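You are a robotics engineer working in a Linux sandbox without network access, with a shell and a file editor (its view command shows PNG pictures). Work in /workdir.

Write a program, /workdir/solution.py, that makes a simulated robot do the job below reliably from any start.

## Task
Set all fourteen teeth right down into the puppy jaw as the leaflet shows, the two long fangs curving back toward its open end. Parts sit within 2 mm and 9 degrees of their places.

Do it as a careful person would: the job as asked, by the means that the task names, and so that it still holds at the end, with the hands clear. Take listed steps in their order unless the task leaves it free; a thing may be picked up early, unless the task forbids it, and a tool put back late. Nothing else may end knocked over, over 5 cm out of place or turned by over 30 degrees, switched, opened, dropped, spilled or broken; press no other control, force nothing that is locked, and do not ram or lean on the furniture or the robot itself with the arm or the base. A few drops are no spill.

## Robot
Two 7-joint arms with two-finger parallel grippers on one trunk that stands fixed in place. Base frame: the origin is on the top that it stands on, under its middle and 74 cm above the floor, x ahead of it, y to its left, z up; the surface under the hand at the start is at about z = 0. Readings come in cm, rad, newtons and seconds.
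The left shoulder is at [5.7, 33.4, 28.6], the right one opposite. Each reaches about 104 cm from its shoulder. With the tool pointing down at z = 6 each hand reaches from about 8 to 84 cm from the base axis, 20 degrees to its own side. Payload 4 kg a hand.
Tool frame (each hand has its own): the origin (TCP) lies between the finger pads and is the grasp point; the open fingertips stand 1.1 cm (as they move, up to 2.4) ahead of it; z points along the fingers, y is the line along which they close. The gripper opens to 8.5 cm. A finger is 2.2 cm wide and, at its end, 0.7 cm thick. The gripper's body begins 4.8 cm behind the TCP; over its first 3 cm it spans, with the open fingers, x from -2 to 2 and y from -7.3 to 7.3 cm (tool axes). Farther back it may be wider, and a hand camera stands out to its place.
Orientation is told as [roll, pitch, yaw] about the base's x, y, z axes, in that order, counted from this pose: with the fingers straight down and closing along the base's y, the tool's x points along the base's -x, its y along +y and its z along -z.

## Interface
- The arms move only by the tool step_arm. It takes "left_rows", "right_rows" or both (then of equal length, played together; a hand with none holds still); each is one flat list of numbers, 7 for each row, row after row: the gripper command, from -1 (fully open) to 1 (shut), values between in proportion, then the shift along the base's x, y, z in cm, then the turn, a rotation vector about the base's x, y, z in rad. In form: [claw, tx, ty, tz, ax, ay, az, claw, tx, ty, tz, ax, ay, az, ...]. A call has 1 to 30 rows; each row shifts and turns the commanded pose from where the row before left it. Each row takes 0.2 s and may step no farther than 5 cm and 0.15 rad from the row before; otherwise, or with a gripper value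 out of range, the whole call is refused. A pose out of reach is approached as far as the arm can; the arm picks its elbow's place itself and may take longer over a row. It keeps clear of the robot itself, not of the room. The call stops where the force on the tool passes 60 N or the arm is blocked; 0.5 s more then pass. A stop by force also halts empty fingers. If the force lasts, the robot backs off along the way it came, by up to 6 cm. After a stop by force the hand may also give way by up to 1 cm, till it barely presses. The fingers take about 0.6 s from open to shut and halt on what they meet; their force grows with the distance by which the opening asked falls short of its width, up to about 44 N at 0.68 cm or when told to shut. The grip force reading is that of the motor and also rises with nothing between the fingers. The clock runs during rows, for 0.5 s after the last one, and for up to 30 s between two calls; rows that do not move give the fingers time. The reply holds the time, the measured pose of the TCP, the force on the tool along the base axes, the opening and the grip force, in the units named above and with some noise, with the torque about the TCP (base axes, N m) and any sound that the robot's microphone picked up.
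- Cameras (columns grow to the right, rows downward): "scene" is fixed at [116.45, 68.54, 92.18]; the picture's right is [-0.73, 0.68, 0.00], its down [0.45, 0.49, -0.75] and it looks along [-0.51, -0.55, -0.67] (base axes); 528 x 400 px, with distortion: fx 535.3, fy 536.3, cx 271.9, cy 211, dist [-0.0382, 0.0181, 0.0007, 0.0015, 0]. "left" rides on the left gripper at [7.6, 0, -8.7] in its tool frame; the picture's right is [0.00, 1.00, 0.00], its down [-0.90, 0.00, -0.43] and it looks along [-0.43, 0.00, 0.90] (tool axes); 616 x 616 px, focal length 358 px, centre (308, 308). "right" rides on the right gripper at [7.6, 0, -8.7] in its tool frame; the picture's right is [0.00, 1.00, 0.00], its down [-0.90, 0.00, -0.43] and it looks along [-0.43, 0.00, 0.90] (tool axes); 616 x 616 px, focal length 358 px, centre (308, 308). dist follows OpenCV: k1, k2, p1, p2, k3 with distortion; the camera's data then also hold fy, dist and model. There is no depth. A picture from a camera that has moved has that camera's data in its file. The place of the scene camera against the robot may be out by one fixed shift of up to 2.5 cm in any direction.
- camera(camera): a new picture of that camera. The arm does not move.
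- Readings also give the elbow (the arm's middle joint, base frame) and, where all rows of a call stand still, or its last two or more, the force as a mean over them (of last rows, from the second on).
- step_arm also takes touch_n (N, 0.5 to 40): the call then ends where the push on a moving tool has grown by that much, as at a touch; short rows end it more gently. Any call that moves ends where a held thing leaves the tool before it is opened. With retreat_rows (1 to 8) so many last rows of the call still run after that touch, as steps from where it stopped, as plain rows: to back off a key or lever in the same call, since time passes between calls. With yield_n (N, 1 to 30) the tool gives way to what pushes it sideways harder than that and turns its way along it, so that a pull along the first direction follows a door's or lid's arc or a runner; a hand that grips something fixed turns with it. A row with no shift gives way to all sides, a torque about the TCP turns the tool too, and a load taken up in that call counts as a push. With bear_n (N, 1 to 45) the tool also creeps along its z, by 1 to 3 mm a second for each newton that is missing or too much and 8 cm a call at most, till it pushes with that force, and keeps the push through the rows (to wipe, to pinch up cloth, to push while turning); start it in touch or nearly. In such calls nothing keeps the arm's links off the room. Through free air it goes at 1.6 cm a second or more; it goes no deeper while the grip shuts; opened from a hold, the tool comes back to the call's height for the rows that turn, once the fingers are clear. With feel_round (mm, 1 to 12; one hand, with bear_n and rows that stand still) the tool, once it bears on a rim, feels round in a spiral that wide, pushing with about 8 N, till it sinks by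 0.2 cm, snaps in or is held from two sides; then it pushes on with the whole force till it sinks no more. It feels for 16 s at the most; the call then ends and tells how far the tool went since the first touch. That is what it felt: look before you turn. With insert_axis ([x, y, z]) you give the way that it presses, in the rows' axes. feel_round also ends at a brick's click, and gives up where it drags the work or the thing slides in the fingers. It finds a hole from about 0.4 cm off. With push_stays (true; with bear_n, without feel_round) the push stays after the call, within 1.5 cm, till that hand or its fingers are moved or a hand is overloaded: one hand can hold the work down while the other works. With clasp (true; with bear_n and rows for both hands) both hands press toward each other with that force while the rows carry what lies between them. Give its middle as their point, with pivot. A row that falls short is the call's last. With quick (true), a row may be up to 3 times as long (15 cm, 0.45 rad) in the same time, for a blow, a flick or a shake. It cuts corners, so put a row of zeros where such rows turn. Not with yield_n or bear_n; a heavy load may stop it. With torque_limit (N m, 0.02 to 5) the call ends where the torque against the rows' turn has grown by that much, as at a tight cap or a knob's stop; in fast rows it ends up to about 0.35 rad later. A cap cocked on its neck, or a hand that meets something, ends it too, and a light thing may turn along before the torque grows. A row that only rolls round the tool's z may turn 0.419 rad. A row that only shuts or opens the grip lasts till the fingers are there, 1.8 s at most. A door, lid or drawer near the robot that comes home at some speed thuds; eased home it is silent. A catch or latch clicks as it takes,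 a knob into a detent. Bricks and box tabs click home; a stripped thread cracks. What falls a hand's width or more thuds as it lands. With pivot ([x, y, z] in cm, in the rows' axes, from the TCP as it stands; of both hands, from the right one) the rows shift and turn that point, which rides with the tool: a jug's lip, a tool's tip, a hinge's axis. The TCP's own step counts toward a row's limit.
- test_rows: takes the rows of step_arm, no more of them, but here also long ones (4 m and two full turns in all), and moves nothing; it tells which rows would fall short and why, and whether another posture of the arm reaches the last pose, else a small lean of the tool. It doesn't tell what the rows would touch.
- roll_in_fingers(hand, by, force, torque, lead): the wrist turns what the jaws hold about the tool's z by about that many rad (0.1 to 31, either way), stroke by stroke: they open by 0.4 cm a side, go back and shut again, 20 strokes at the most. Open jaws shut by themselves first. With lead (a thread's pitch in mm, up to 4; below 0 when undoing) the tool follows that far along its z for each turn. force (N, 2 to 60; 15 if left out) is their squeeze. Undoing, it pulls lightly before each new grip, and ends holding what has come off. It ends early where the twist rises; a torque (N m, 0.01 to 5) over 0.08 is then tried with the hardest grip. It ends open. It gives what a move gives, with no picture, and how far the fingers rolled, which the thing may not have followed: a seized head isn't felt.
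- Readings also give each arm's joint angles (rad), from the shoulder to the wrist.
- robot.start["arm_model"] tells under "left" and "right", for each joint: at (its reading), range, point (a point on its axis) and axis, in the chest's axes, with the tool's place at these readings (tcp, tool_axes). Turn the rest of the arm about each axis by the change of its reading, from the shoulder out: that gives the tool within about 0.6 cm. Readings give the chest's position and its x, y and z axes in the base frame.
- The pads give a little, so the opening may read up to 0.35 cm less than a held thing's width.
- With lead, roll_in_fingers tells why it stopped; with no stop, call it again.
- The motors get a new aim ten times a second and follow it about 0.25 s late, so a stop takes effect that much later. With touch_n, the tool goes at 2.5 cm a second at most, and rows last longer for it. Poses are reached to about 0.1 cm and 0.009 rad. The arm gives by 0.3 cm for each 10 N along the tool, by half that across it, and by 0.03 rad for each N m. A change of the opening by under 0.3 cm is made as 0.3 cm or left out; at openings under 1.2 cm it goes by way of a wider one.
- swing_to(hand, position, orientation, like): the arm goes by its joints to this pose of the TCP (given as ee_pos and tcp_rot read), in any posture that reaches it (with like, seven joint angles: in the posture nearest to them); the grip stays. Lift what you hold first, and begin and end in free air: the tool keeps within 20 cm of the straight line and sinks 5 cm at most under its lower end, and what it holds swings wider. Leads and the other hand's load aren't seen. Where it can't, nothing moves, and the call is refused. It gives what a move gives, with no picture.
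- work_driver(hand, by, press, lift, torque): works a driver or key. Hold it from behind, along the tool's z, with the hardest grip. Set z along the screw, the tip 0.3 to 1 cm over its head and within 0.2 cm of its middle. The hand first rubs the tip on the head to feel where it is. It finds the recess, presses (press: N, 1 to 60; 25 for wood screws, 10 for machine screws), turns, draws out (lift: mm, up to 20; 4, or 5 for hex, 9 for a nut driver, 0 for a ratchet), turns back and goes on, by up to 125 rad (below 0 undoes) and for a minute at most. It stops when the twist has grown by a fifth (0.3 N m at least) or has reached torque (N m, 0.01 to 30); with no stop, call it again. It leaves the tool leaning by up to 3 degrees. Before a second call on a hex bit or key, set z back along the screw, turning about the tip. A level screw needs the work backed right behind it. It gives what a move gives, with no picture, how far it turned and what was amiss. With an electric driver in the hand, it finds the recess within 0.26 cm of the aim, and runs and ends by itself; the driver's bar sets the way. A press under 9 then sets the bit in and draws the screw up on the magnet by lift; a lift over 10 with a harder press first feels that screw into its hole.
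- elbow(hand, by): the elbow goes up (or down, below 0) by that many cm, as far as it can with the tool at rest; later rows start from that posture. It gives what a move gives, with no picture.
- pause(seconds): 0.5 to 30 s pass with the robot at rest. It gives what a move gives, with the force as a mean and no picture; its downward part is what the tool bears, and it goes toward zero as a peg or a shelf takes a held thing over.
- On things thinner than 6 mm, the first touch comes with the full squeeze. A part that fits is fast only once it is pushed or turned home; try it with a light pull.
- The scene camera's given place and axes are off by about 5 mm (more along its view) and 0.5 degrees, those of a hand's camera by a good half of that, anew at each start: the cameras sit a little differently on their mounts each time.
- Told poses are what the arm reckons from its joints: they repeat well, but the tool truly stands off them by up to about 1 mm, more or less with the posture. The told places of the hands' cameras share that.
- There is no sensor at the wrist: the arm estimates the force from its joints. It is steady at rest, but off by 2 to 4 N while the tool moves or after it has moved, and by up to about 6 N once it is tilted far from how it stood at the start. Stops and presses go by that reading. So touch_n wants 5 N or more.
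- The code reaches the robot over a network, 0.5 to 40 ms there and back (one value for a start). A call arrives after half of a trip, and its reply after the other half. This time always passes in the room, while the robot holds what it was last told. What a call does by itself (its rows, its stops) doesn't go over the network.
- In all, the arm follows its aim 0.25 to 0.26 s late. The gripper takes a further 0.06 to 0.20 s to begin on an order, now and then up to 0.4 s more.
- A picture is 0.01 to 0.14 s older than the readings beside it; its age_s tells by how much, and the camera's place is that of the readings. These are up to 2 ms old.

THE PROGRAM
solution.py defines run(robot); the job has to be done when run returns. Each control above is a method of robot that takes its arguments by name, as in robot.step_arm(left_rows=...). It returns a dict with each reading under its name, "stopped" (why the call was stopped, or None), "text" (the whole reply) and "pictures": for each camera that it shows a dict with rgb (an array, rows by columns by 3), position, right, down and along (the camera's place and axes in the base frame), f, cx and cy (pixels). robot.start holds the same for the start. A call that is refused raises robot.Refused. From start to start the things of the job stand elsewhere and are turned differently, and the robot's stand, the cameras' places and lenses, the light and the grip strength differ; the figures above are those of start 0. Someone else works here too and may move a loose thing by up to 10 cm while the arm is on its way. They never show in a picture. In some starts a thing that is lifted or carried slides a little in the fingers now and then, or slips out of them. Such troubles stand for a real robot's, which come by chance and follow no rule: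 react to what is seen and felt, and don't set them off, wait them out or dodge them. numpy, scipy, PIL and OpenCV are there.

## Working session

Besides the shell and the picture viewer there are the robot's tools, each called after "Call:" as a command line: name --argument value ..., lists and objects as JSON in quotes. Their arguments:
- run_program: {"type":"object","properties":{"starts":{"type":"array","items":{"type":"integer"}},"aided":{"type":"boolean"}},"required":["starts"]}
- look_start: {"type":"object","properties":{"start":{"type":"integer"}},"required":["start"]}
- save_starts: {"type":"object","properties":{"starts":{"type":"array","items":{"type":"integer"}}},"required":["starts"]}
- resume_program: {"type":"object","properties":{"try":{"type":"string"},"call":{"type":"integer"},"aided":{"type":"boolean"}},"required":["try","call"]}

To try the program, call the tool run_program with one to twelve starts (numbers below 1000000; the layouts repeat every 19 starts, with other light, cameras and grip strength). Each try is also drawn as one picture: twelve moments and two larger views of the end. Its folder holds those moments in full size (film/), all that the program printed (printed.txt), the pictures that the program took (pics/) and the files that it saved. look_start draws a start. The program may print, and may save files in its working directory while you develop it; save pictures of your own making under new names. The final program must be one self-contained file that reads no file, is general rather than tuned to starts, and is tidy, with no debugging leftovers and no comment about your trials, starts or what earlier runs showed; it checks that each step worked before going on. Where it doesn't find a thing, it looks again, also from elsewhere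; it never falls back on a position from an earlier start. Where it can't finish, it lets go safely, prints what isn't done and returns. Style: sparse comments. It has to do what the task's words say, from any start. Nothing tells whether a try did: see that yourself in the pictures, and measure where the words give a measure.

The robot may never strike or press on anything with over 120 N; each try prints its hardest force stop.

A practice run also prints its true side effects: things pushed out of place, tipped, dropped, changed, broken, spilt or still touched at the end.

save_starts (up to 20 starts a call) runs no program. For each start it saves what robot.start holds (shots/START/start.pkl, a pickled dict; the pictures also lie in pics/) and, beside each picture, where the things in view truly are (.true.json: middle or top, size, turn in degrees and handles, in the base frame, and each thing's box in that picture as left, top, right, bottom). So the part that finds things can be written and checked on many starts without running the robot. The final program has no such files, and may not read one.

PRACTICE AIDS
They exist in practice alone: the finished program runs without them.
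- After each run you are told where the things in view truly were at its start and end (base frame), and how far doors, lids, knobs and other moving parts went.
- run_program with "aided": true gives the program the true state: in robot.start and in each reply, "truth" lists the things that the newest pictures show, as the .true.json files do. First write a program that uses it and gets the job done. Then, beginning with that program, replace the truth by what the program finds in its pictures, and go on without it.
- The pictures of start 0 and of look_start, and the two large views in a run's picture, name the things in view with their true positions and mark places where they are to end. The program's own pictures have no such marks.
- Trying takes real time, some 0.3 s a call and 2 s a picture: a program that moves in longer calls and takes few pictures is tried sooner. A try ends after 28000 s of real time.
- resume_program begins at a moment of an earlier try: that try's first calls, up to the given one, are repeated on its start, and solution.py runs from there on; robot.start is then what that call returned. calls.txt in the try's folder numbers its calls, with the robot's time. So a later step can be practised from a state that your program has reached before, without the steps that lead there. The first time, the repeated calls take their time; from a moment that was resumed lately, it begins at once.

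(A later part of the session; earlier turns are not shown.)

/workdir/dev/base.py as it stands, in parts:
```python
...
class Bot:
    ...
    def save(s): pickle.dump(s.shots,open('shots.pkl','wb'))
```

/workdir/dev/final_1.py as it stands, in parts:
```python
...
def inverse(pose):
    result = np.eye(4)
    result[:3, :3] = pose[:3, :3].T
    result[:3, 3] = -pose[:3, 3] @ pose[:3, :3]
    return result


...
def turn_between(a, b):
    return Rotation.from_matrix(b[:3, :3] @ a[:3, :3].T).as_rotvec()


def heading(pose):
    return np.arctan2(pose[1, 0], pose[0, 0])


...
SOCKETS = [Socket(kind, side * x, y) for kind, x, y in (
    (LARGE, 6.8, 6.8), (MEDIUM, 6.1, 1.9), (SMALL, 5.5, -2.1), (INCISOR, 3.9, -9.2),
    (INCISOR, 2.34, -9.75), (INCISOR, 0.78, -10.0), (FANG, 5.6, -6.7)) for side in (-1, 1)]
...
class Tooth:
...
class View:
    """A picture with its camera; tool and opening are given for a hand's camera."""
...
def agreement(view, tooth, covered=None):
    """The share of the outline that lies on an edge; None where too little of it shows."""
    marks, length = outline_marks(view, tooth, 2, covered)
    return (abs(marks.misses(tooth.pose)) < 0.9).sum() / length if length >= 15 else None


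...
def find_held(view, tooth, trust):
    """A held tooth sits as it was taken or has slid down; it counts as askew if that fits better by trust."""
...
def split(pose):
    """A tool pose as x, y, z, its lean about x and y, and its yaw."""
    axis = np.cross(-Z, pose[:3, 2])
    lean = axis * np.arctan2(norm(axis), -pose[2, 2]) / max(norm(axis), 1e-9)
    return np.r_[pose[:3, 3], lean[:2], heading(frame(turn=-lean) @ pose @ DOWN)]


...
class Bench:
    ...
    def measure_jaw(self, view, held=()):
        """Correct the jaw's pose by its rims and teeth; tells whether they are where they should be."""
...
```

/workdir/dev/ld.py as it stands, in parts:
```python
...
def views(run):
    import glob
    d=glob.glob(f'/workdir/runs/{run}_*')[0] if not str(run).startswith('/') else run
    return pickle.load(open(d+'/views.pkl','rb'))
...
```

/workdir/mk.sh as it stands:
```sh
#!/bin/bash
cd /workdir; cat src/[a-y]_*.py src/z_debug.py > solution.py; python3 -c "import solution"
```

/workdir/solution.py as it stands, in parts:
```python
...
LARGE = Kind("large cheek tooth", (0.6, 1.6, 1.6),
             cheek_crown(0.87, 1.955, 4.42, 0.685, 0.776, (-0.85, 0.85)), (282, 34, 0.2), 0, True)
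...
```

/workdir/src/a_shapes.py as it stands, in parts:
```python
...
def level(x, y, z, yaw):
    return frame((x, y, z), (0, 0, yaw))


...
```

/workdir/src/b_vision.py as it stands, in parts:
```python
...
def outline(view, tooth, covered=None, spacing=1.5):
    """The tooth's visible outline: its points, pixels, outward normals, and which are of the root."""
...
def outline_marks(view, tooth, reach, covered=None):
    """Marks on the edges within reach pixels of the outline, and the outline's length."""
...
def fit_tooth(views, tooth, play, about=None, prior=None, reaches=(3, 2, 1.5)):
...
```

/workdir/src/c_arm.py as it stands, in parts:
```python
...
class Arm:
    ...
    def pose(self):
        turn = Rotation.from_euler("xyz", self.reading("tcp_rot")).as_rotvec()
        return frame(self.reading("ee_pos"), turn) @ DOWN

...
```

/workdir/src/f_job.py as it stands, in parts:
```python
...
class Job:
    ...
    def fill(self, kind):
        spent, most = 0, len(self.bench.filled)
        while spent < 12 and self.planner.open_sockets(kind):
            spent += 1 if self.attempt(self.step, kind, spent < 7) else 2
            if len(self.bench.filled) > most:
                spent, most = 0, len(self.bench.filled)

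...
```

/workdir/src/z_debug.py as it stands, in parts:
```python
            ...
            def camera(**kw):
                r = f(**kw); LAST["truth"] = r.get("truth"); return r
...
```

```bash
cd /workdir && sed -n 1000,1380p solution.py
```

```text
    def gate(self, pose):
        """A pose above the leaflet's height, as nearly over this one as the arm gets."""
        state = split(pose)
        state[2:5] = self.HIGH, 0, 0
        out = state[:2] - self.shoulder[:2]
        state[:2] = self.shoulder[:2] + out * np.clip(norm(out), 40, 56) / norm(out)
        return join(state)

    def hang(self, poses):
        """How far the hand and its load reach below the TCP in these poses."""
        points = np.vstack([HAND] + ([self.load.points] if self.load else []))
        return max(-(points @ pose[2, :3]).min() for pose in poses)

    def between(self, start, goal):
        return [join(state) for state in np.linspace(self.state(start), self.state(goal), 12)]

    def route(self, goal, floor):
        """Up, across with everything above floor, and down; from the parking place by way of the gate."""
        here = self.gate(goal) if self.parked else self.pose
        over = floor + self.hang(self.between(here, goal))
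        return [at_height(here, max(over, here[2, 3])), at_height(goal, max(over, goal[2, 3])), goal]

    def follow(self, route):
        legs, last = [], self.pose
        for pose in route:
            if norm(pose - last) > 0.1:
                legs.append(pose)
                last = pose
        self.parked = False
        self.move(*legs or route[-1:])
        self.lift_elbow()

    def park(self):
        if self.parked:
            return
        here = self.pose
        state = self.state(here, self.roll)
        state[:5] = *(self.shoulder[:2] + (27, 26 * np.sign(self.shoulder[1]))), self.HIGH, 0, 0
        state[5] -= self.wind(join(state)) - np.clip(self.roll, -1.8, 1.8)
        self.play(self.rows([at_height(here, max(here[2, 3], 11 + self.hang([here]))), self.gate(here), join(state)]))
        if self.pose[2, 3] > 20 and (self.twisted or norm(self.pose[:3, 3] - state[:3]) > 1):
            self.readings.update(self.robot.swing_to(
                hand=self.name, position=state[:3].tolist(), orientation=[0, 0, float(wrap(state[5]))],
                like=[*self.first_posture[:6].tolist(), float(self.reading("joint angles")[6])]))
        if norm(self.pose[:3, 3] - state[:3]) > 1:
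            raise Trouble(f"the {self.name} arm did not get out of the way")
        self.parked = True

    def look(self):
        picture = self.robot.camera(camera=self.name)["pictures"][self.name]
        return self.camera.view(picture, self.pose, self.opening)

    def yaw_at(self, target, wind):
        out = target - self.shoulder
        return self.free_yaw + np.arctan2(out[1], out[0]) + wind

    def viewpoints(self, target, distance, yaw):
        """Poses whose camera looks at the target, upright first and then leaning ever farther out."""
        out = np.append(target[:2] - self.shoulder[:2], 0)
        for lean in np.radians((0, 10, -10, 20, -20, 30)):
            pose = frame(turn=np.cross(out, Z) / norm(out) * lean) @ level(0, 0, 0, yaw) @ DOWN
            along = apply(pose, CAMERA_ALONG)
            pose[:3, 3] = target - apply(pose, CAMERA_AT) - distance * along
            pose[:3, 3] += along * max(13.0 - pose[2, 3], 0) / along[2]
            if self.reaches(pose):
                yield pose


# ---------------------------------------------------------------- what stands where


class Bench:
    """Finds the jaw, the trays and the teeth, and keeps track of them."""

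    def __init__(self, robot):
        self.robot = robot
        readings = dict(robot.start)
        self.arms = [Arm(robot, readings, name) for name in ("left", "right")]
        self.scene = Camera()
        self.jaw = None
        self.trays = []
        self.loose = []
        self.filled = {}   # socket: the half turn of its tooth
        self.stocktakings = 0

    @property
    def seated(self):
        return [Tooth(socket.kind, self.jaw @ socket.seat @ flip) for socket, flip in self.filled.items()]

    @property
    def empty(self):
        return [socket for socket in SOCKETS if socket not in self.filled]

    @property
    def missing(self):
        """The kinds of which fewer are known than needed."""
        return [kind for kind in KINDS if sum(socket.kind is kind for socket in self.empty)
                > sum(tooth.kind is kind for tooth in self.loose)]

    @property
    def floor(self):
        """The height above which the hands are free to move."""
        return max([7.55] + [tooth.points[:, 2].max() for tooth in self.loose + self.seated]) + 1.25

    def ground(self, points):
        height = jaw_height(apply(inverse(self.jaw), points))
        for tray in self.trays:
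            height = np.maximum(height, TRAY_TOP * (beyond(tray, TRAY, points) < 0))
        return height

    def outside(self, points):
        """How far the points are from the jaw and the trays, out where other things stand."""
        return np.maximum(np.min([beyond(pose, TRAY, points) for pose in [self.jaw] + self.trays], axis=0), 0)

    def overhang(self, tool):
        """How far the hand reaches to where the leaflet may stand: close by, and leaning away."""
        points = apply(tool, BULGES)
        heights = points[:, 2]
        return (self.outside(points) - 3.5 - 0.36 * heights)[heights < LEAFLET_TOP].max(initial=0)

    def route(self, arm, goal, floor):
        """The lowest way that keeps off the leaflet, or else the highest within reach."""
        route = arm.route(goal, floor)
        for height in np.linspace(floor, LEAFLET_TOP + 0.5, 8)[1:]:
            higher = arm.route(goal, height)
            if not any(map(self.overhang, arm.between(*route[:2]))) or any(map(arm.too_far, higher[:2])):
                break
            route = higher
        return route

    def travel(self, arm, goal, floor):
        route = self.route(arm, goal, floor)
        if self.overhang(goal):
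            arm.follow(route[:2])
            arm.move(goal, pace=1.0, touch_n=6)
        else:
            arm.follow(route)

    def use(self, arm):
        for other in self.arms:
            if other is not arm or arm.twisted:
                other.park()

    def arms_for(self, point):
        arms = [arm for arm in self.arms if arm.calibrated]
        return sorted(arms, key=lambda arm: abs(norm(point[:2] - arm.shoulder[:2]) - 45) + 8 * arm.parked)

    def look_at(self, arm, target, distance, yaws):
        self.use(arm)
        for farther, yaw in product((0, 6, 13, 22), yaws):
            for pose in arm.viewpoints(target, distance + farther, yaw):
                if not self.overhang(pose) and arm.can_follow(self.route(arm, pose, 11)):
                    self.travel(arm, pose, 11)
                    return arm.look()
        return None

    def look_round(self, arm, target, distance, winds):
        """Pictures of a place from several sides."""
        arm.asked = arm.asked and OPEN
        views = []
        for wind in sorted(winds, reverse=bool(arm.roll > 0)):
            yaws = arm.yaw_at(target, wind * np.array([1, 0.7]))
            views.append(self.look_at(arm, target, distance + 5 * (len(views) % 2), yaws))
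        return [view for view in views if view]

    def overviews(self):
        """The scene camera's picture, and then ever more from the hands, high over the table."""
        self.use(None)
        views = [self.scene.view(self.robot.camera(camera="scene")["pictures"]["scene"])]
        yield views
        for arm in self.arms:
            for sideways in (15, -28):
                goal = level(*(arm.shoulder[:2] + (42, sideways * np.sign(arm.shoulder[1]))), arm.HIGH, 0)
                arm.move(goal @ level(0, 0, 0, arm.yaw_at(goal[:3, 3], 0)) @ DOWN)
                views.append(arm.look())
            arm.parked = False
            arm.park()
            yield views[1:]

    # ---- the jaw

    def calibrate(self, arm):
        """Fit the hand camera's mount to the rims, seen from four sides."""
        marks = []
        for view in self.look_round(arm, np.append(self.jaw[:2, 3], GUM_TOP), 22, (-1.9, -0.65, 0.65, 1.9)):
            jaw = outline_jaw(view, self.jaw[:2, 3], 13)
            if jaw is not None:
                self.jaw = jaw
                shown = rims_shown(view, jaw, self.empty, covered_by(view, self.seated))
                marks.append(rim_marks(view, jaw, shown, 0.4))
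        marks = [m for m in marks if len(m.points) >= 8]
        fit = fit_mount(marks, self.jaw) if len(marks) >= 3 else None
        if fit is None:
            raise Trouble("the jaw's rims could not be measured")
        arm.camera.mount, self.jaw = fit
        arm.calibrated = True

    def measure_jaw(self, view, held=()):
        """Correct the jaw's pose by its rims and teeth; tells whether they are where they should be."""
        seated = self.seated
        shown = rims_shown(view, self.jaw, self.empty, covered_by(view, [*seated, *held]))
        rims = rim_marks(view, self.jaw, shown, 0.35)
        edges = []
        for tooth in seated:
            others = [t for t in (*seated, *held) if t is not tooth]
            edge, length = outline_marks(view, tooth, 3, covered_by(view, others))
            edge.points, edge.spread = apply(inverse(self.jaw) @ tooth.pose, edge.points), 2.0
            edges += [(edge, length)] * (length >= 25)
        marks = [rims] + [edge for edge, _ in edges]
        about = frame(apply(self.jaw, np.vstack([m.points for m in marks] + [np.zeros(3)]).mean(0)))
        jaw = solve_pose(level(*self.jaw[:2, 3], GUM_TOP, heading(self.jaw)),
                         (0.3, 0.3, 0.05, 0.002, 0.002, 0.01), about, marks)
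        fitting = ((abs(rims.misses(jaw)).reshape(-1, 2).max(1) < 1).sum()
                   + sum((abs(edge.misses(jaw)) < 0.9).sum() > 0.5 * length for edge, length in edges))
        if fitting < max(2, 0.4 * (len(shown) + len(edges))):
            return False
        self.jaw = jaw
        return True

    def find_jaw(self, arm):
        """Find the jaw anew, near where it last was."""
        for wind in (0, 1.5, -1.5):
            target = np.append(self.jaw[:2, 3], GUM_TOP)
            view = self.look_at(arm, target, 28, arm.yaw_at(target, np.array([wind, wind + 0.6, wind - 0.6])))
            jaw = view and outline_jaw(view, target, 14)
            if jaw is not None:
                self.jaw = jaw
                if self.measure_jaw(view):
                    return
        raise Trouble("the jaw is not where it was")

    def occupants(self, view, socket):
        """For each way round: how well a tooth in the socket fits the picture, and how much too high it is."""
        covered = covered_by(view, [tooth for s, tooth in zip(self.filled, self.seated) if s is not socket])
        found = []
        for flip in HALF_TURNS[:1] if socket.kind.two_way else HALF_TURNS:
            tooth = Tooth(socket.kind, self.jaw @ socket.seat @ flip)
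            fit = fit_tooth([view], tooth, (0.02, 0.02, 0.5, 0.01, 0.01, 0.01))
            share = agreement(view, fit, covered)
            found.append((np.nan, np.nan) if share is None else (share, fit.pose[2, 3] - tooth.pose[2, 3]))
        return np.array(found)

    def check_sockets(self, sockets):
        """See from all sides which of these sockets hold a tooth; one that does not sit right counts as loose."""
        arm = self.arms_for(self.jaw[:3, 3])[0]
        middle = np.mean([socket.mouth for socket in sockets], axis=0) + Z
        seen = {socket: [] for socket in sockets}
        for view in self.look_round(arm, apply(self.jaw, middle), 22, (-1.9, -0.65, 0.65, 1.9)):
            if not self.measure_jaw(view):
                continue
            for socket in sockets:
                fits = self.occupants(view, socket)
                if not np.isnan(fits).any():
                    seen[socket].append((fits, ivory_over(view, self.jaw, socket)))
        if min(map(len, seen.values())) < 2:
            raise Trouble("the sockets could not be seen")
        doubtful = []
        for socket, sights in seen.items():
            fits, ivory = (np.median(values, axis=0) for values in zip(*sights))
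            way = fits[:, 0].argmax()
            share, high = fits[way]
            if ivory < 0.2 and share < 0.75:
                self.filled.pop(socket, None)
            elif share > 0.65 and way == 0 and high < 0.25:
                self.filled.setdefault(socket, HALF_TURNS[0])
            elif share > 0.65:
                self.filled.pop(socket, None)
                self.add_loose(Tooth(socket.kind, shifted(self.jaw @ socket.seat @ HALF_TURNS[way], Z * max(high, 0))))
            elif socket in self.filled:
                doubtful.append(socket)
        for socket in doubtful:
            flip = self.filled.pop(socket)
            if not self.examine(socket.kind, apply(self.jaw, socket.mouth)):
                self.filled[socket] = flip

    # ---- the teeth

    def add_loose(self, tooth):
        new = all(norm(tooth.middle - other.middle) > 0.8 for other in self.loose + self.seated)
        self.loose += [tooth] * new
        return new

    def survey(self, tray, turn):
        """Find the teeth that stand in a tray's holes; gives the tray's pose, or None."""
        views = []
        for arm in self.arms_for(tray[:3, 3]):
            arm.asked = OPEN
            for yaw in heading(tray) + turn + np.array([0, -np.pi / 2]):
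                yaws = sorted((yaw, yaw + np.pi), key=lambda yaw: abs(arm.wind(level(*tray[:3, 3], yaw) @ DOWN)))
                views += filter(None, [self.look_at(arm, tray[:3, 3], 29, yaws)])
            if len(views) >= 2:
                break
        tray = spot_tray(views, [self.jaw], tray[:2, 3], 12) if views else None
        if tray is not None:
            self.loose = [t for t in self.loose if not t.sunk or beyond(tray, TRAY, t.middle) > 0]
            for tooth in teeth_on_tray(views, tray):
                self.add_loose(tooth)
        return tray

    def take_stock(self):
        """Find everything afresh."""
        self.stocktakings += 1
        for views in self.overviews():
            jaw, trays = spot_jaw(views), []
            while jaw is not None and len(trays) < 2 and (tray := spot_tray(views, [jaw] + trays)) is not None:
                trays.append(tray)
            if len(trays) == 2:
                break
        if jaw is None:
            raise Trouble("the jaw is not to be seen")
        self.jaw, self.trays = jaw, trays
        arms = [arm for arm in self.arms if norm(jaw[:2, 3] - arm.shoulder[:2]) < 68]
        if not arms:
            raise Trouble("the jaw is out of reach")
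        if all(arm.calibrated for arm in arms) or self.filled:
            self.find_jaw(self.arms_for(jaw[:3, 3])[0])
        for arm in arms:
            if not arm.calibrated and len(self.empty) >= 6:
                self.calibrate(arm)
        astray, self.loose = [tooth for tooth in self.loose if not tooth.sunk], []
        self.trays = [found for tray in trays if (found := self.survey(tray, np.pi / 4)) is not None]
        for tooth in astray:
            if tooth.kind in self.missing:
                self.examine(tooth.kind, tooth.root, tooth)
        if self.missing:
            self.check_sockets(SOCKETS)
        if self.missing:
            self.search([pose[:3, 3] for pose in [tooth.pose for tooth in astray] + [self.jaw] + self.trays])
        if self.missing:
            self.trays, turn = trays, 0.5 * self.stocktakings
            self.trays = [found for tray in trays if (found := self.survey(tray, turn)) is not None]
        if self.missing and self.stocktakings % 3 == 0:
            self.search([apply(pose, (x, y, 0)) for pose in self.trays for x, y in product((-16, 16), repeat=2)])

    def examine(self, kind, near, *expected):
        """Look closely for a loose tooth; tells whether a new one was found."""
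        for arm in self.arms_for(near):
            views = self.look_round(arm, near, 19, (-1.7, 0, 1.7))
            if len(views) >= 2:
                tooth = find_fallen(views, map(self.explained, views), kind, near, self.ground, expected)
                return tooth is not None and self.add_loose(tooth)
        return False

    def explained(self, view):
        """A mask of the known teeth and of the rims, which have the roots' colours too."""
        covered = covered_by(view, [Tooth(t.kind, t.pose, False) for t in self.loose] + self.seated)
        for socket in SOCKETS:
            cv2.fillConvexPoly(covered, view.project(apply(self.jaw, socket.border)).round().astype(np.int32), 1)
        return covered

    def suspects(self, view):
        """Places with the colour of a missing tooth's root, the likeliest first."""
        found = []
        for kind in self.missing:
            for pixel, area in root_blobs(view, kind, self.explained(view)):
                ray = np.array([view.on_level(pixel, z) for z in np.arange(5.2, 0.4, -0.2)])
                point = ray[np.argmax(ray[:, 2] < self.ground(ray) + 0.7)]
                area *= (norm(point - view.eye) / view.focal[0]) ** 2
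                if 0.15 < area < 9 and self.outside(point) < 30:
                    found.append((min(area, 1.5) - self.outside(point) / 15, kind, point))
        return [suspect[1:] for suspect in sorted(found, key=lambda suspect: -suspect[0])]

    def search(self, places):
        """Look round these places for fallen teeth; out on the table two views have to agree."""
        seen, examined = [], []
        first = 2.2 * np.sin(self.stocktakings)
        for wind, place in product((first, first - 2.4 * np.sign(first)), places):
            for arm in self.arms_for(place)[:1]:
                for view in self.look_round(arm, np.append(place[:2], 2.0), 33, [wind]):
                    suspects = self.suspects(view)
                    likely = [(kind, point) for kind, point in suspects if self.outside(point) < 3
                              or any(kind is other and norm(point - there) < 1.5 for other, there in seen)]
                    seen += suspects
                    for kind, point in likely[:3]:
                        if kind in self.missing and all(norm(point - other) > 2 for other in examined):
                            examined.append(point)
                            self.examine(kind, point)
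            if not self.missing:
                return
```

```bash
cd /workdir && ./mk.sh && cat >> solution.py <<'E'
Job.work = lambda self: self.fill(LARGE)
E
grep -n "DBG\|RECORD\|TRUTH" src/f_job.py; cat dev/ev.sh
```

```text
26:        DBG("  tooth", tooth.pose[:3, 3], tooth.pose[:3, 3] - plan.tooth.pose[:3, 3], np.degrees(heading(tooth.pose)), share)
40:        DBG("  grip", arm.opening, grasp.width, arm.reading("wrist_force"))
58:        DBG("  held", arm.opening, (now - arm.load.pose)[:3, 3], turn_between(arm.load.pose, now) * 57.3, agreement(view, tooth))
59:        TRUTH(tooth)
80:            RECORD(self, plan, knocked)
102:            DBG("  in", arm.pose[:3, 3] - put[:3, 3], arm.reading("wrist_force"), arm.opening)
122:        DBG("  down", arm.pose[:3, 3] - above[:3, 3], arm.reading("wrist_force"))
132:            DBG("  seated", high, share, ivory_over(view, bench.jaw, socket))
148:        DBG(plan.tooth.kind.name, plan.arm.name, plan.socket and plan.socket.x, split(plan.take), split(self.planner.in_base(plan) @ plan.grasp.pose), plan.arm.readings["t"])
179:                    DBG("TROUBLE putting back", trouble)
194:            DBG("TROUBLE", trouble)
#!/bin/bash
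# events of a run
for d in /workdir/runs/$1; do echo "== ${d##*/}"; /workdir/dev/lg.sh ${d##*/} | grep -n "fallen\|DROPPED\|SHOVED\|TROUBLE\|None\| down \|swung\|short\|Error\|cpu\|suspect\|!!" | sed -e 's/suspect \([a-z]*\)[a-z ]*/S-\1/g' -e 's/cheek tooth//g' -e 's/truth-est \[[^]]*\]//' | grep -v "dropped for a test" | cut -c1-150 | head -${2:-60}; done
```

Call:
run_program --starts '[815523]' --aided true

```text
start 815523: the program ran to its end; ended at 155 s after 86 calls; force stops 0; side effects: none; picture: runs/027_start815523/film.png
truly, at the start (base frame, cm): puppy jaw middle [60.7, 27.1, 2.2], turned 46.0 degrees; incisor tooth middle [37.8, 5.1, 2.6], turned 35.0 degrees; incisor tooth middle [43.2, 18.1, 2.6], turned 35.0 degrees; incisor tooth middle [47.0, 2.4, 2.6], turned 35.0 degrees; canine tooth middle [38.2, 14.8, 4.1], turned 35.0 degrees; small cheek tooth middle [42.1, -1.1, 2.6], turned 35.0 degrees; medium cheek tooth middle [47.5, 12.0, 2.8], turned 35.0 degrees; large cheek tooth middle [42.7, 8.5, 2.9], turned 35.0 degrees; incisor tooth middle [77.7, 32.8, 2.6], turned 42.0 degrees; incisor tooth middle [77.1, 42.4, 2.6], turned 42.0 degrees; incisor tooth middle [76.6, 52.0, 2.6], turned 42.0 degrees; canine tooth middle [86.5, 41.0, 4.1], turned 42.0 degrees; small cheek tooth middle [67.7, 44.0, 2.6], turned 42.0 degrees; medium cheek tooth middle [82.2, 36.8, 2.8], turned 42.0 degrees; large cheek tooth middle [81.6, 46.4, 2.9], turned 42.0 degrees; puppy jaw parts tray middle [42.7, 8.5, 0.8], turned 35.0 degrees
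truly, at the end (base frame, cm): puppy jaw middle [60.7, 27.1, 2.2], turned 46.0 degrees; incisor tooth middle [37.8, 5.1, 2.6], turned 35.0 degrees; incisor tooth middle [43.2, 18.1, 2.6], turned 35.0 degrees; incisor tooth middle [47.0, 2.4, 2.6], turned 35.0 degrees; canine tooth middle [38.2, 14.8, 4.1], turned 35.0 degrees; small cheek tooth middle [42.1, -1.1, 2.6], turned 35.0 degrees; medium cheek tooth middle [47.5, 12.0, 2.8], turned 35.0 degrees; large cheek tooth middle [51.0, 27.0, 5.0], turned 46.0 degrees; incisor tooth middle [77.7, 32.8, 2.6], turned 42.0 degrees; incisor tooth middle [77.1, 42.4, 2.6], turned 42.0 degrees; incisor tooth middle [76.6, 52.0, 2.6], turned 42.0 degrees; canine tooth middle [86.5, 41.0, 4.1], turned 42.0 degrees; small cheek tooth middle [67.7, 44.0, 2.6], turned 42.0 degrees; medium cheek tooth middle [82.2, 36.8, 2.8], turned 42.0 degrees; large cheek tooth middle [60.5, 36.8, 5.0], turned 46.0 degrees; puppy jaw leaflet middle [38.6, 49.5, 13.3], turned 40.0 degrees
Not done: the medium cheek tooth at (-6.1, 1.9) cm of the jaw.
Not done: the medium cheek tooth at (6.1, 1.9) cm of the jaw.
Not done: the small cheek tooth at (-5.5, -2.1) cm of the jaw.
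Not done: the small cheek tooth at (5.5, -2.1) cm of the jaw.
Not done: the incisor at (-3.9, -9.2) cm of the jaw.
Not done: the incisor at (3.9, -9.2) cm of the jaw.
Not done: the incisor at (-2.34, -9.75) cm of the jaw.
Not done: the incisor at (2.34, -9.75) cm of the jaw.
Not done: the incisor at (-0.78, -10.0) cm of the jaw.
Not done: the incisor at (0.78, -10.0) cm of the jaw.
Not done: the fang at (-5.6, -6.7) cm of the jaw.
Not done: the fang at (5.6, -6.7) cm of the jaw.
```

```bash
cd /workdir && cp dev/final_1.py solution.py; cat runs/027_start815523/log.txt | cut -c1-220; tail -32 runs/027_start815523/trace.txt | cut -c1-200; sed -n 1,135p src/f_job.py | grep -n "" | sed -n 15,110p
```

```text
[view 0]
[view 1]
[view 2]  elbow 9.52 [34.01 36.81 59.8 ] [ 2.95 -0.74  2.6   1.38  0.4   1.13  2.41] t: 20.1 left_ee_pos: [60.19, 25.24, 15.58] left_tcp_rot: [0.002, -0.003, 0.33] left_wrist_force: [-0.2, -0.8, -1.6] left_wrist_torque: 
[view 3]
swung left [ 1.35 -0.31  1.84  1.59  0.3   1.47  2.29]
[view 4]
swung left [ 1.35 -0.33  1.82  1.58  0.33  1.48  1.45]
[view 5]
swung left [ 1.35 -0.35  1.79  1.58  0.34  1.49  0.2 ]
[view 6]
calibrate left [14, 14, 13, 13] (array([ 0.32,  0.02, -0.17]), array([-0.39,  0.38,  0.06]), array([60.57, 27.17,  4.4 ]), 45.71642191349752)
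swung left [ 1.33 -0.53  1.52  1.58  0.53  1.59 -1.18]
[view 7]  elbow 6.09 [20.1  13.41 63.11] [ 0.98  0.6   0.69  1.54 -0.4   1.15 -0.05] t: 78.2 left_ee_pos: [47.89, 6.78, 18.99] left_tcp_rot: [0.0, 0.0, 2.985] left_wrist_force: [-0.3, -0.4, 0.1] left_wrist_torque: [0.01,
[view 8]
tray small cheek tooth [41.97 -1.09] [0.96, 0.62, 0.54]
tray incisor [46.88  2.4 ] [0.91, 0.44, 0.32]
tray incisor [37.66  5.07] [0.86, 0.5, 0.35]
tray large cheek tooth [42.56  8.52] [0.94, 0.68, 0.58]
tray medium cheek tooth [47.46 12.01] [0.92, 0.7, 0.56]
tray fang [38.24 14.66] [0.91, 0.74, 0.51]
tray incisor [43.14 18.13] [0.88, 0.42, 0.38]
[view 9]
[view 10]
tray incisor [77.64 32.78] [0.9, 0.43, 0.32]
tray medium cheek tooth [82.1  36.79] [0.95, 0.66, 0.48]
tray fang [86.58 40.77] [0.93, 0.78, 0.59]
tray incisor [77.07 42.37] [0.9, 0.48, 0.37]
tray small cheek tooth [67.59 43.94] [0.86, 0.67, 0.52]
tray large cheek tooth [81.54 46.38] [0.96, 0.63, 0.54]
tray incisor [76.53 51.95] [0.9, 0.47, 0.37]
large cheek tooth left -6.80 [42.56  8.53  5.   -0.    0.    2.18] [50.96 27.05  7.08  0.    0.    2.37] 86.10
[view 11]  tooth [42.59  8.52  0.73] [ 0.03 -0.    0.01] 35.25 1.00
  grip 1.67 1.69 [0.9 0.  0.4]
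[view 12]  held 1.67 [-0.08 -0.    0.03] [-0.07  0.22 -0.23] 0.88
     truth-est [ 0.04 -0.01  0.  ]  jaw 3 of 3 + 0 [60.58 27.15  4.41] 45.84
  in [ 0.02 -0.02 -0.01] [-1.  -0.3  7.2] 1.67
[view 13]  jaw 5 of 4 + 1 [60.59 27.12  4.42] 45.73
  seated -0.01 0.94 1.00
large cheek tooth left 6.80 [80.85 47.16  5.17 -0.33 -0.3   2.31] [59.71 37.47  7.27 -0.32 -0.33  2.37] 117.40
[view 14]  tooth [81.54 46.4   0.72] [0.   0.02 0.  ] 42.28 0.97
  grip 1.67 1.69 [ 1.6  0.  -0.4]
[view 15]  held 1.67 [ 0.06  0.03 -0.03] [ 0.08 -0.01  0.39] 0.71
     truth-est [ 0.02  0.01 -0.04]  jaw 13 of 12 + 1 [60.57 27.13  4.43] 45.71
  in [0.04 0.   0.06] [-1.8 -0.6  5. ] 1.67
[view 16]  jaw 14 of 12 + 2 [60.55 27.17  4.43] 45.75
  seated 0.02 0.82 1.00
cpu 5 s, 17 views
36 t=99.5 left n=3  [42.58  8.47  7.11  0.01  0.    2.18] F=[ 0.7  0.  -1.7] w=1.67 q=[ 0.8   0.64  0.31  1.85 -0.28  0.7   0.62] 
36 t=102.2 left n=11  [48.6  26.39 13.06 -0.    0.    2.37] F=[ 0.8 -0.1 -1.5] w=1.67 q=[ 0.43  0.52  0.4   1.83 -0.26  0.85  0.87] 
40 t=103.6 left n=3  [50.95 26.94 13.03  0.01  0.    2.37] F=[-0.8 -0.9 -1.6] w=1.67 q=[ 0.42  0.56  0.42  1.75 -0.28  0.89  0.89] 
40 t=105.8 left n=6 {'touch_n': 8} [51.   26.96  9.2   0.01 -0.    2.36] F=[ 1.9  0.9 -0.2] w=1.67 q=[ 0.39  0.62  0.39  1.8  -0.31  0.78  0.93] 
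40 t=106.6 left n=1  [50.99 26.95  9.17  0.01 -0.    2.36] F=[ 1.9  0.9 -0.2] w=1.67 q=[ 0.39  0.62  0.39  1.8  -0.31  0.78  0.93] 
40 t=107.3 left n=1  [50.99 26.95  9.18  0.01 -0.    2.36] F=[ 2.   1.  -0.2] w=1.67 q=[ 0.39  0.62  0.39  1.8  -0.31  0.78  0.93] 
40 t=109.9 left n=10 {'touch_n': 6} [51.   26.96  7.94  0.01 -0.    2.36] F=[ 2.2 -0.9  0.3] w=1.67 q=[ 0.39  0.65  0.38  1.8  -0.32  0.75  0.93] 
40 t=111.6 left n=4 {'touch_n': 6} [51.01 26.95  7.17  0.01 -0.    2.36] F=[ 0.3 -0.2  1.7] w=1.67 q=[ 0.38  0.66  0.37  1.81 -0.33  0.73  0.94] stopped in row 4 (left hand): the force on the tool cha
40 t=113.4 left n=6 {'bear_n': 5, 'insert_axis': [0, 0, -1]} [51.03 26.95  7.17  0.01 -0.    2.36] F=[-1.  -0.3  7.2] w=1.67 q=[ 0.38  0.66  0.36  1.81 -0.33  0.73  0.94] 
41 t=114.9 left n=2  [51.02 26.95  7.16  0.01 -0.    2.36] F=[ 0.2 -0.6  1.3] w=2.39 q=[ 0.38  0.66  0.36  1.81 -0.32  0.73  0.94] 
41 t=116.3 left n=4  [51.   26.97 11.05  0.01 -0.    2.36] F=[ 1.8 -1.  -1.4] w=2.39 q=[ 0.4   0.59  0.39  1.78 -0.28  0.83  0.9 ] 
41 t=117.4 left n=3  [50.97 27.   13.5   0.01 -0.    2.36] F=[-0.8  0.  -2.2] w=2.39 q=[ 0.41  0.55  0.4   1.75 -0.26  0.89  0.88] 
45 t=120.5 left n=11  [80.83 47.19 13.21 -0.33 -0.3   2.31] F=[ 0.7  1.1 -1.3] w=3.32 q=[-0.32  1.18  0.15  0.5  -0.57  1.33  1.29] 
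47 t=123.4 left n=7 {'touch_n': 10} [80.89 47.05  8.28 -0.34 -0.3   2.31] F=[ 0.3  1.1 -2.5] w=3.32 q=[-0.31  1.22  0.16  0.58 -0.61  1.23  1.37] 
47 t=124.2 left n=1  [80.88 47.16  8.24 -0.34 -0.3   2.31] F=[-0.9  0.8 -2.3] w=3.32 q=[-0.32  1.22  0.16  0.58 -0.61  1.23  1.37] 
47 t=124.9 left n=1  [80.85 47.26  8.2  -0.34 -0.3   2.31] F=[-0.7 -0.1 -1.3] w=3.32 q=[-0.32  1.22  0.16  0.59 -0.61  1.23  1.37] 
47 t=126.9 left n=7 {'touch_n': 8} [80.8  47.19  5.21 -0.34 -0.31  2.31] F=[ 1.5  0.1 -0.5] w=3.32 q=[-0.32  1.24  0.15  0.62 -0.61  1.17  1.4 ] 
47 t=128.2 left n=2  [80.8  47.19  5.22 -0.34 -0.31  2.31] F=[ 1.6  0.  -0.4] w=1.67 q=[-0.32  1.24  0.15  0.62 -0.61  1.17  1.4 ] 
48 t=129.4 left n=3  [80.87 47.22  7.3  -0.34 -0.31  2.31] F=[ 1.  -0.3 -2.6] w=1.67 q=[-0.32  1.22  0.15  0.6  -0.6   1.2   1.37] 
48 t=132.3 left n=11  [60.4  39.79 13.17 -0.32 -0.32  2.36] F=[ 0.3  0.8 -2.2] w=1.67 q=[-0.3   0.63  0.08  1.7  -0.71  0.74  1.65] 
52 t=133.7 left n=3  [59.74 37.56 13.17 -0.32 -0.33  2.38] F=[ 0.   0.9 -2.4] w=1.67 q=[-0.27  0.6   0.07  1.75 -0.73  0.7   1.63] 
52 t=136.0 left n=6 {'touch_n': 8} [59.6  37.53  9.26 -0.32 -0.32  2.38] F=[ 0.6  0.5 -0.1] w=1.67 q=[-0.3   0.68  0.02  1.78 -0.77  0.61  1.7 ] 
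52 t=136.7 left n=1  [59.59 37.55  9.26 -0.32 -0.32  2.38] F=[ 0.3  0.5 -0.1] w=1.67 q=[-0.3   0.68  0.02  1.78 -0.77  0.61  1.7 ] 
52 t=137.5 left n=1  [59.65 37.55  9.25 -0.32 -0.32  2.38] F=[ 0.5  0.6 -0.6] w=1.67 q=[-0.3   0.68  0.02  1.78 -0.77  0.61  1.7 ] 
52 t=140.0 left n=10 {'touch_n': 6} [59.68 37.57  8.07 -0.31 -0.32  2.38] F=[ 0.3  0.  -1.4] w=1.67 q=[-0.3   0.7   0.01  1.79 -0.78  0.58  1.72] 
52 t=141.4 left n=4 {'touch_n': 6} [59.71 37.55  7.32 -0.31 -0.32  2.38] F=[-0.9 -0.5  3.2] w=1.67 q=[-0.31  0.71 -0.01  1.79 -0.79  0.56  1.74] 
52 t=143.1 left n=6 {'bear_n': 5, 'insert_axis': [0, 0, -1]} [59.71 37.55  7.32 -0.31 -0.32  2.38] F=[-1.8 -0.6  5. ] w=1.67 q=[-0.32  0.71 -0.01  1.79 -0.79  0.56  1.74] 
53 t=144.7 left n=2  [59.69 37.57  7.31 -0.31 -0.32  2.38] F=[ 0.6 -0.1 -1. ] w=2.39 q=[-0.31  0.71 -0.01  1.79 -0.79  0.56  1.74] 
53 t=146.2 left n=4  [59.67 37.59 11.04 -0.31 -0.32  2.38] F=[ 0.1  0.7 -2.4] w=2.39 q=[-0.29  0.64  0.04  1.77 -0.73  0.65  1.65] 
53 t=147.3 left n=3  [59.73 37.55 13.48 -0.31 -0.32  2.38] F=[ 0.4  1.1 -2. ] w=2.39 q=[-0.27  0.6   0.06  1.75 -0.7   0.7   1.59] 
56 t=149.0 left n=5  [59.67 37.6  15.   -0.31 -0.32  2.38] F=[ 1.4  0.3 -0.6] w=2.39 q=[-0.26  0.57  0.07  1.73 -0.67  0.74  1.57] 
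56 t=154.9 left n=20  [33.04 58.95 34.95 -0.01  0.    1.56] F=[ 1.6 -1.1 -0.5] w=8.53 q=[-0.48  0.15  0.35  1.56 -0.06  1.44  2.41] 
15:        """The tool's pose, straight up to where the tooth in it is free."""
16:        return shifted(tool, Z * max(self.bench.floor - tooth.points[:, 2].min(), 2))
17:
18:    def pick(self, plan):
19:        bench, arm, tooth, grasp = self.bench, plan.arm, plan.tooth, plan.grasp
20:        arm.asked = min(grasp.width + grasp.spare, OPEN)
21:        self.planner.tried.append(plan.take)
22:        bench.travel(arm, self.raised(plan.take, tooth), bench.floor)
23:        view = arm.look()
24:        tooth = fit_tooth([view], slid_to_fit(view, tooth, 8), STANDING_PLAY)
25:        share = agreement(view, tooth, covered_by(view, [t for t in bench.loose + bench.seated if t is not plan.tooth]))
26:        DBG("  tooth", tooth.pose[:3, 3], tooth.pose[:3, 3] - plan.tooth.pose[:3, 3], np.degrees(heading(tooth.pose)), share)
27:        if share is None:
28:            tooth = plan.tooth
29:        elif share < (0.72 if tooth.sunk else 0.45):
30:            raise Trouble(f"the {tooth.kind.name} is not where it was")
31:        pose = level(*tooth.pose[:3, 3], heading(tooth.pose)) if tooth.sunk else tooth.pose
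32:        drop = tooth.points[:, 2].max() - apply(pose @ grasp.pose, HAND)[:, 2].min() + 0.5
33:        above = shifted(pose @ grasp.pose, Z * drop)
34:        arm.move(above, pace=1.0, touch_n=10)
35:        arm.settle(above)
36:        if arm.sink(drop, 8, pace=0.5) and arm.pose[2, 3] > above[2, 3] - drop + 0.6:
37:            raise Trouble("the fingers met something")
38:        held = inverse(arm.pose) @ pose
39:        arm.grip(0)
40:        DBG("  grip", arm.opening, grasp.width, arm.reading("wrist_force"))
41:        if arm.opening < 0.6 or plan.socket and abs(arm.opening - grasp.width) > 0.2:
42:            arm.grip(min(grasp.width + grasp.spare, OPEN))
43:            raise Trouble(f"the {tooth.kind.name} is not in the fingers")
44:        bench.loose.remove(plan.tooth)
45:        arm.load = Tooth(tooth.kind, held, False)
46:        arm.nudge(Z * 2.0, count=3)
47:
48:    def check_hold(self, arm):
49:        if arm.opening < EMPTY:
50:            raise Trouble(f"the {arm.load.kind.name} slipped out")
51:
52:    def see_load(self, arm, trust):
53:        """Look how the tooth sits in the fingers now."""
54:        self.check_hold(arm)
55:        view = arm.look()
56:        tooth = find_held(view, Tooth(arm.load.kind, view.tool @ arm.load.pose, False), trust)
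57:        now = inverse(view.tool) @ tooth.pose
58:        DBG("  held", arm.opening, (now - arm.load.pose)[:3, 3], turn_between(arm.load.pose, now) * 57.3, agreement(view, tooth))
59:        TRUTH(tooth)
60:        arm.load.pose = now
61:        return view, tooth
62:
63:    def let_go(self, arm, spare):
64:        arm.grip(min(arm.opening + spare, OPEN))
65:        arm.load = None
66:        arm.nudge(Z * 4.0, count=4)
67:
68:    def hover(self, plan):
69:        """Over the socket, drawn back and outward so that root and rim show side by side."""
70:        goal = self.planner.in_base(plan)
71:        tool = self.raised(goal @ plan.grasp.pose, Tooth(plan.tooth.kind, goal))
72:        outward = np.sign(tool[:3, 1] @ (goal - self.bench.jaw)[:3, 3])
73:        return shifted(tool, (2.2 * outward * tool[:3, 1] - 1.2 * tool[:3, 0]) * (1, 1, 0))
74:
75:    def aim(self, plan, knocked):
76:        """Measure the held tooth and the socket in one picture; gives the tool's pose with the tooth seated."""
77:        bench, arm = self.bench, plan.arm
78:        for _ in range(3):
79:            bench.travel(arm, self.hover(plan), bench.floor - 0.3)
80:            RECORD(self, plan, knocked)
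81:            view, tooth = self.see_load(arm, 0.15 if knocked else 0.3)
82:            if bench.measure_jaw(view, [tooth]):
83:                return self.planner.in_base(plan) @ inverse(arm.load.pose)
84:            bench.find_jaw(arm)
85:        raise Trouble("the jaw could not be measured")
86:
87:    def insert(self, plan):
88:        bench, arm, depth = self.bench, plan.arm, plan.socket.kind.depth
89:        for attempt, probe in enumerate(PROBES):
90:            put = self.aim(plan, attempt > 0)
91:            if not self.planner.is_clear(put, plan.grasp.width, 0, bench.seated, -0.05):
92:                raise Trouble("the fingers have no room at the socket")
93:            mouth = shifted(put, Z * (depth + 0.4) + (put[:3, :2] @ probe) * (1, 1, 0) + MISS())
94:            arm.move(at_height(mouth, arm.pose[2, 3]))
95:            arm.move(mouth, pace=1.0, touch_n=8)
96:            arm.settle(mouth)
97:            if not arm.sink(1.2, 6, pace=0.12):
98:                arm.sink(depth - 0.6, 6, pace=0.3)
99:            arm.bear(5)
100:            self.check_hold(arm)
101:            short = arm.pose[2, 3] - put[2, 3]
102:            DBG("  in", arm.pose[:3, 3] - put[:3, 3], arm.reading("wrist_force"), arm.opening)
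103:            if -0.7 < short < depth - 0.8:
104:                self.let_go(arm, NARROW)
105:                return
106:            if depth - 0.1 < short < depth + 0.8:   # on the rim: that tells how low the root hangs
107:                arm.load.pose = shifted(arm.load.pose, arm.pose[2, :3] * (depth - short))
108:            arm.nudge(Z * (depth + 1 - min(short, depth)), count=3)
109:        raise Trouble(f"the {plan.socket.kind.name} does not go into its socket")
110:
```

```bash
cd /workdir && cat > dev/r9.py <<'E'
import sys, pickle, json, importlib.util
import numpy as np
from PIL import Image
spec=importlib.util.spec_from_file_location('S', sys.argv[1] if len(sys.argv)>1 else 'dev/final_1.py'); S=importlib.util.module_from_spec(spec); sys.modules['S']=S; spec.loader.exec_module(S)
np.set_printoptions(precision=2, suppress=True, linewidth=200)
V=pickle.load(open('runs/027_start815523/views.pkl','rb'))
R=pickle.load(open('runs/027_start815523/records.pkl','rb'))
ref=V[R[-1]['view']]
v0=S.View(**ref)
cam_in_tool=S.inverse(ref['tool'])@v0.told
def load(n):
    p=json.load(open(f'runs/025_start815523/pics/{n}_left.json')); p['rgb']=np.array(Image.open(f'runs/025_start815523/pics/{n}_left.png').convert('RGB'))
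    v=S.View(p,ref['gains'],ref['mount'],None,1.67); v.tool=v.told@S.inverse(cam_in_tool); return v
held0=R[-1]['held']
class B(S.Bench):
    def __init__(s): s.jaw=R[-1]['jaw'].copy(); s.filled={S.SOCKETS[i]:f for i,f in R[-1]['filled']}
b=B()
held=held0
for k,n in enumerate(['092','103','113','123','133','144','154','164']):
    v=load(n)
    t=S.find_held(v,S.Tooth(S.LARGE,v.tool@held,False),0.3 if k==0 else 0.15)
    ok=b.measure_jaw(v,[t])
    held=S.inverse(v.tool)@t.pose
    print(n,'tool yaw %.2f'%np.degrees(S.split(v.tool)[5]),'held shift',(t.pose-v.tool@held0)[:3,3],'turn',np.degrees(S.turn_between(v.tool@held0,t.pose)),'share %.2f'%S.agreement(v,t),'jaw',ok,b.jaw[:3,3],'%.2f'%np.degrees(S.heading(b.jaw)))
E
python3 dev/r9.py
```

```text
092 tool yaw 135.89 held shift [-0.01  0.01  0.03] turn [ 0.38 -0.3  -0.28] share 0.72 jaw True [60.56 27.13  4.4 ] 45.76
103 tool yaw 135.87 held shift [-0.02  0.01  0.04] turn [ 0.87 -0.7   0.39] share 0.80 jaw True [60.54 27.16  4.42] 45.75
113 tool yaw 136.23 held shift [-0.02  0.01  0.04] turn [ 1.22 -1.    0.9 ] share 0.95 jaw True [60.55 27.15  4.4 ] 45.71
123 tool yaw 135.97 held shift [0.   0.01 0.04] turn [ 1.34 -1.09  0.71] share 0.91 jaw True [60.55 27.13  4.39] 45.72
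133 tool yaw 135.78 held shift [0.01 0.   0.04] turn [ 1.45 -1.16  0.34] share 0.91 jaw True [60.54 27.14  4.42] 45.73
144 tool yaw 135.72 held shift [-0.01  0.01  0.05] turn [ 1.33 -1.05  0.45] share 0.89 jaw True [60.56 27.13  4.4 ] 45.76
154 tool yaw 136.39 held shift [-0.    0.02  0.06] turn [ 1.67 -1.31  0.51] share 0.80 jaw True [60.55 27.14  4.44] 45.73
164 tool yaw 135.90 held shift [-0.01  0.    0.05] turn [ 1.3  -1.    0.62] share 0.82 jaw True [60.56 27.13  4.42] 45.72
```

```bash
cd /workdir && cat >> dev/r9.py <<'E'
import cv2
def rel(tool,pose):
    c=tool[:3,1]; about=S.level(0,0,0,np.arctan2(c[1],c[0])-np.pi/2)
    ax=S.inverse(about)@pose
    closing=pose[:3,0]*np.sign(pose[:3,0]@c)
    return np.degrees(np.cross(c,closing)@about[:3,:3])
print('held0 against pads (about x, y, z of the level pad frame)',rel(ref['tool'],ref['tool']@held0))
tiles=[]
for n in ['092','113','144']:
    v=load(n)
    t=S.find_held(v,S.Tooth(S.LARGE,v.tool@held0,False),0.3)
    free=S.fit_tooth([v],t,(0.2,0.2,0.05,0.02,0.02,0.1))
    print(n,rel(v.tool,t.pose),rel(v.tool,free.pose),S.agreement(v,t),S.agreement(v,free))
    im=cv2.resize(np.clip(v.rgb,0,255).astype(np.uint8)[300:425,260:340],None,fx=7,fy=7,interpolation=cv2.INTER_CUBIC)
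    m,_=S.outline_marks(v,t,2)
    for p in m.pixels: cv2.circle(im,tuple(((p-(260,300)+.5)*7).astype(int).tolist()),2,(255,0,0),-1)
    for p in S.outline(v,t)[1]: cv2.circle(im,tuple(((p-(260,300)+.5)*7).astype(int).tolist()),1,(0,255,0),-1)
    tiles.append(im)
Image.fromarray(np.hstack(tiles)).save('dev/r9.png')
E
python3 dev/r9.py | tail -4
```

```text
held0 against pads (about x, y, z of the level pad frame) [-0.1  -0.   -0.26]
092 [-0.58  0.   -0.54] [-1.17 -0.    1.08] 0.7166666666666667 0.9097744360902256
113 [-0.53  0.   -0.  ] [-1.25 -0.    1.01] 0.7391304347826086 0.8787878787878788
144 [-0.49  0.   -0.28] [-1.11 -0.    0.14] 0.7591240875912408 0.9328358208955224
```

View /workdir/dev/r9.png

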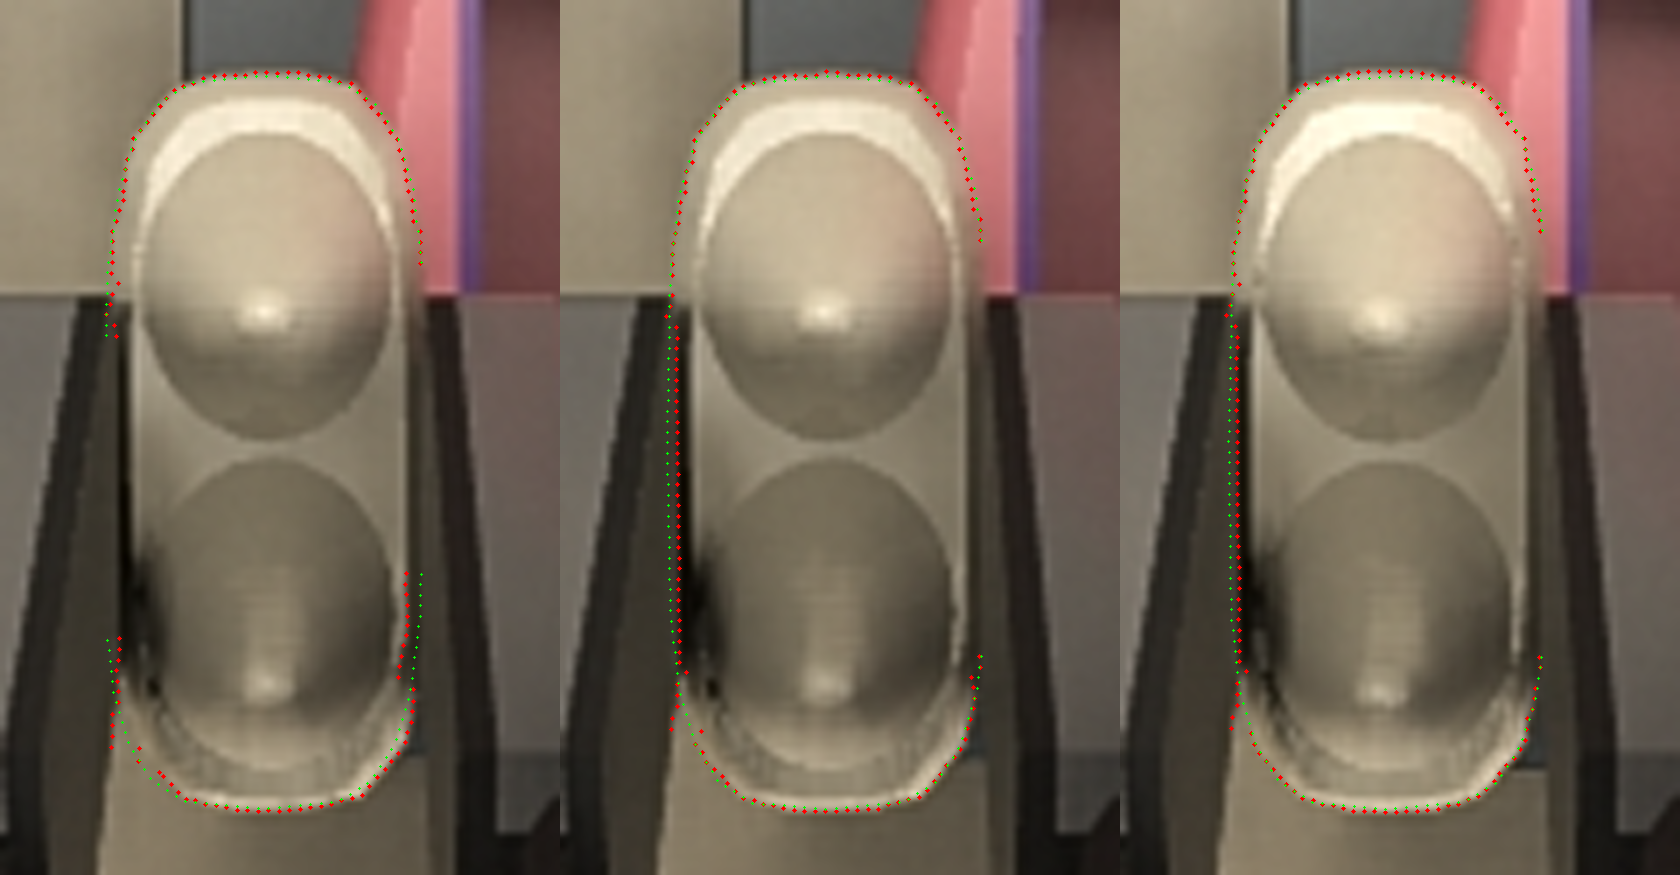

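```bash
cd /workdir && cat > solution.py <<'E'
import numpy as np

def show(robot, tag, r):
    c = robot.camera(camera="left")
    t = [t for t in c.get("truth", []) if "large" in t["name"] and t["centre"][1] > 33]
    print(tag, r["left_ee_pos"], r["left_tcp_rot"], r["left_wrist_force"], r["left_wrist_torque"], r.get("stopped"), [(x["centre"], x["yaw"], x["tilt"], x["foot_top_z"]) for x in t])

def run(robot):
    show(robot, "start", robot.start)
    show(robot, "sink", robot.step_arm(left_rows=[1, 0, 0, -0.12, 0, 0, 0] * 10, touch_n=6))
    for f in (5, 8, 11, 14):
        show(robot, f"bear {f}", robot.step_arm(left_rows=[1, 0, 0, 0, 0, 0, 0] * 6, bear_n=f, insert_axis=[0, 0, -1]))
E
cp solution.py dev/probe_bear.py
```

```text
(no output)
```

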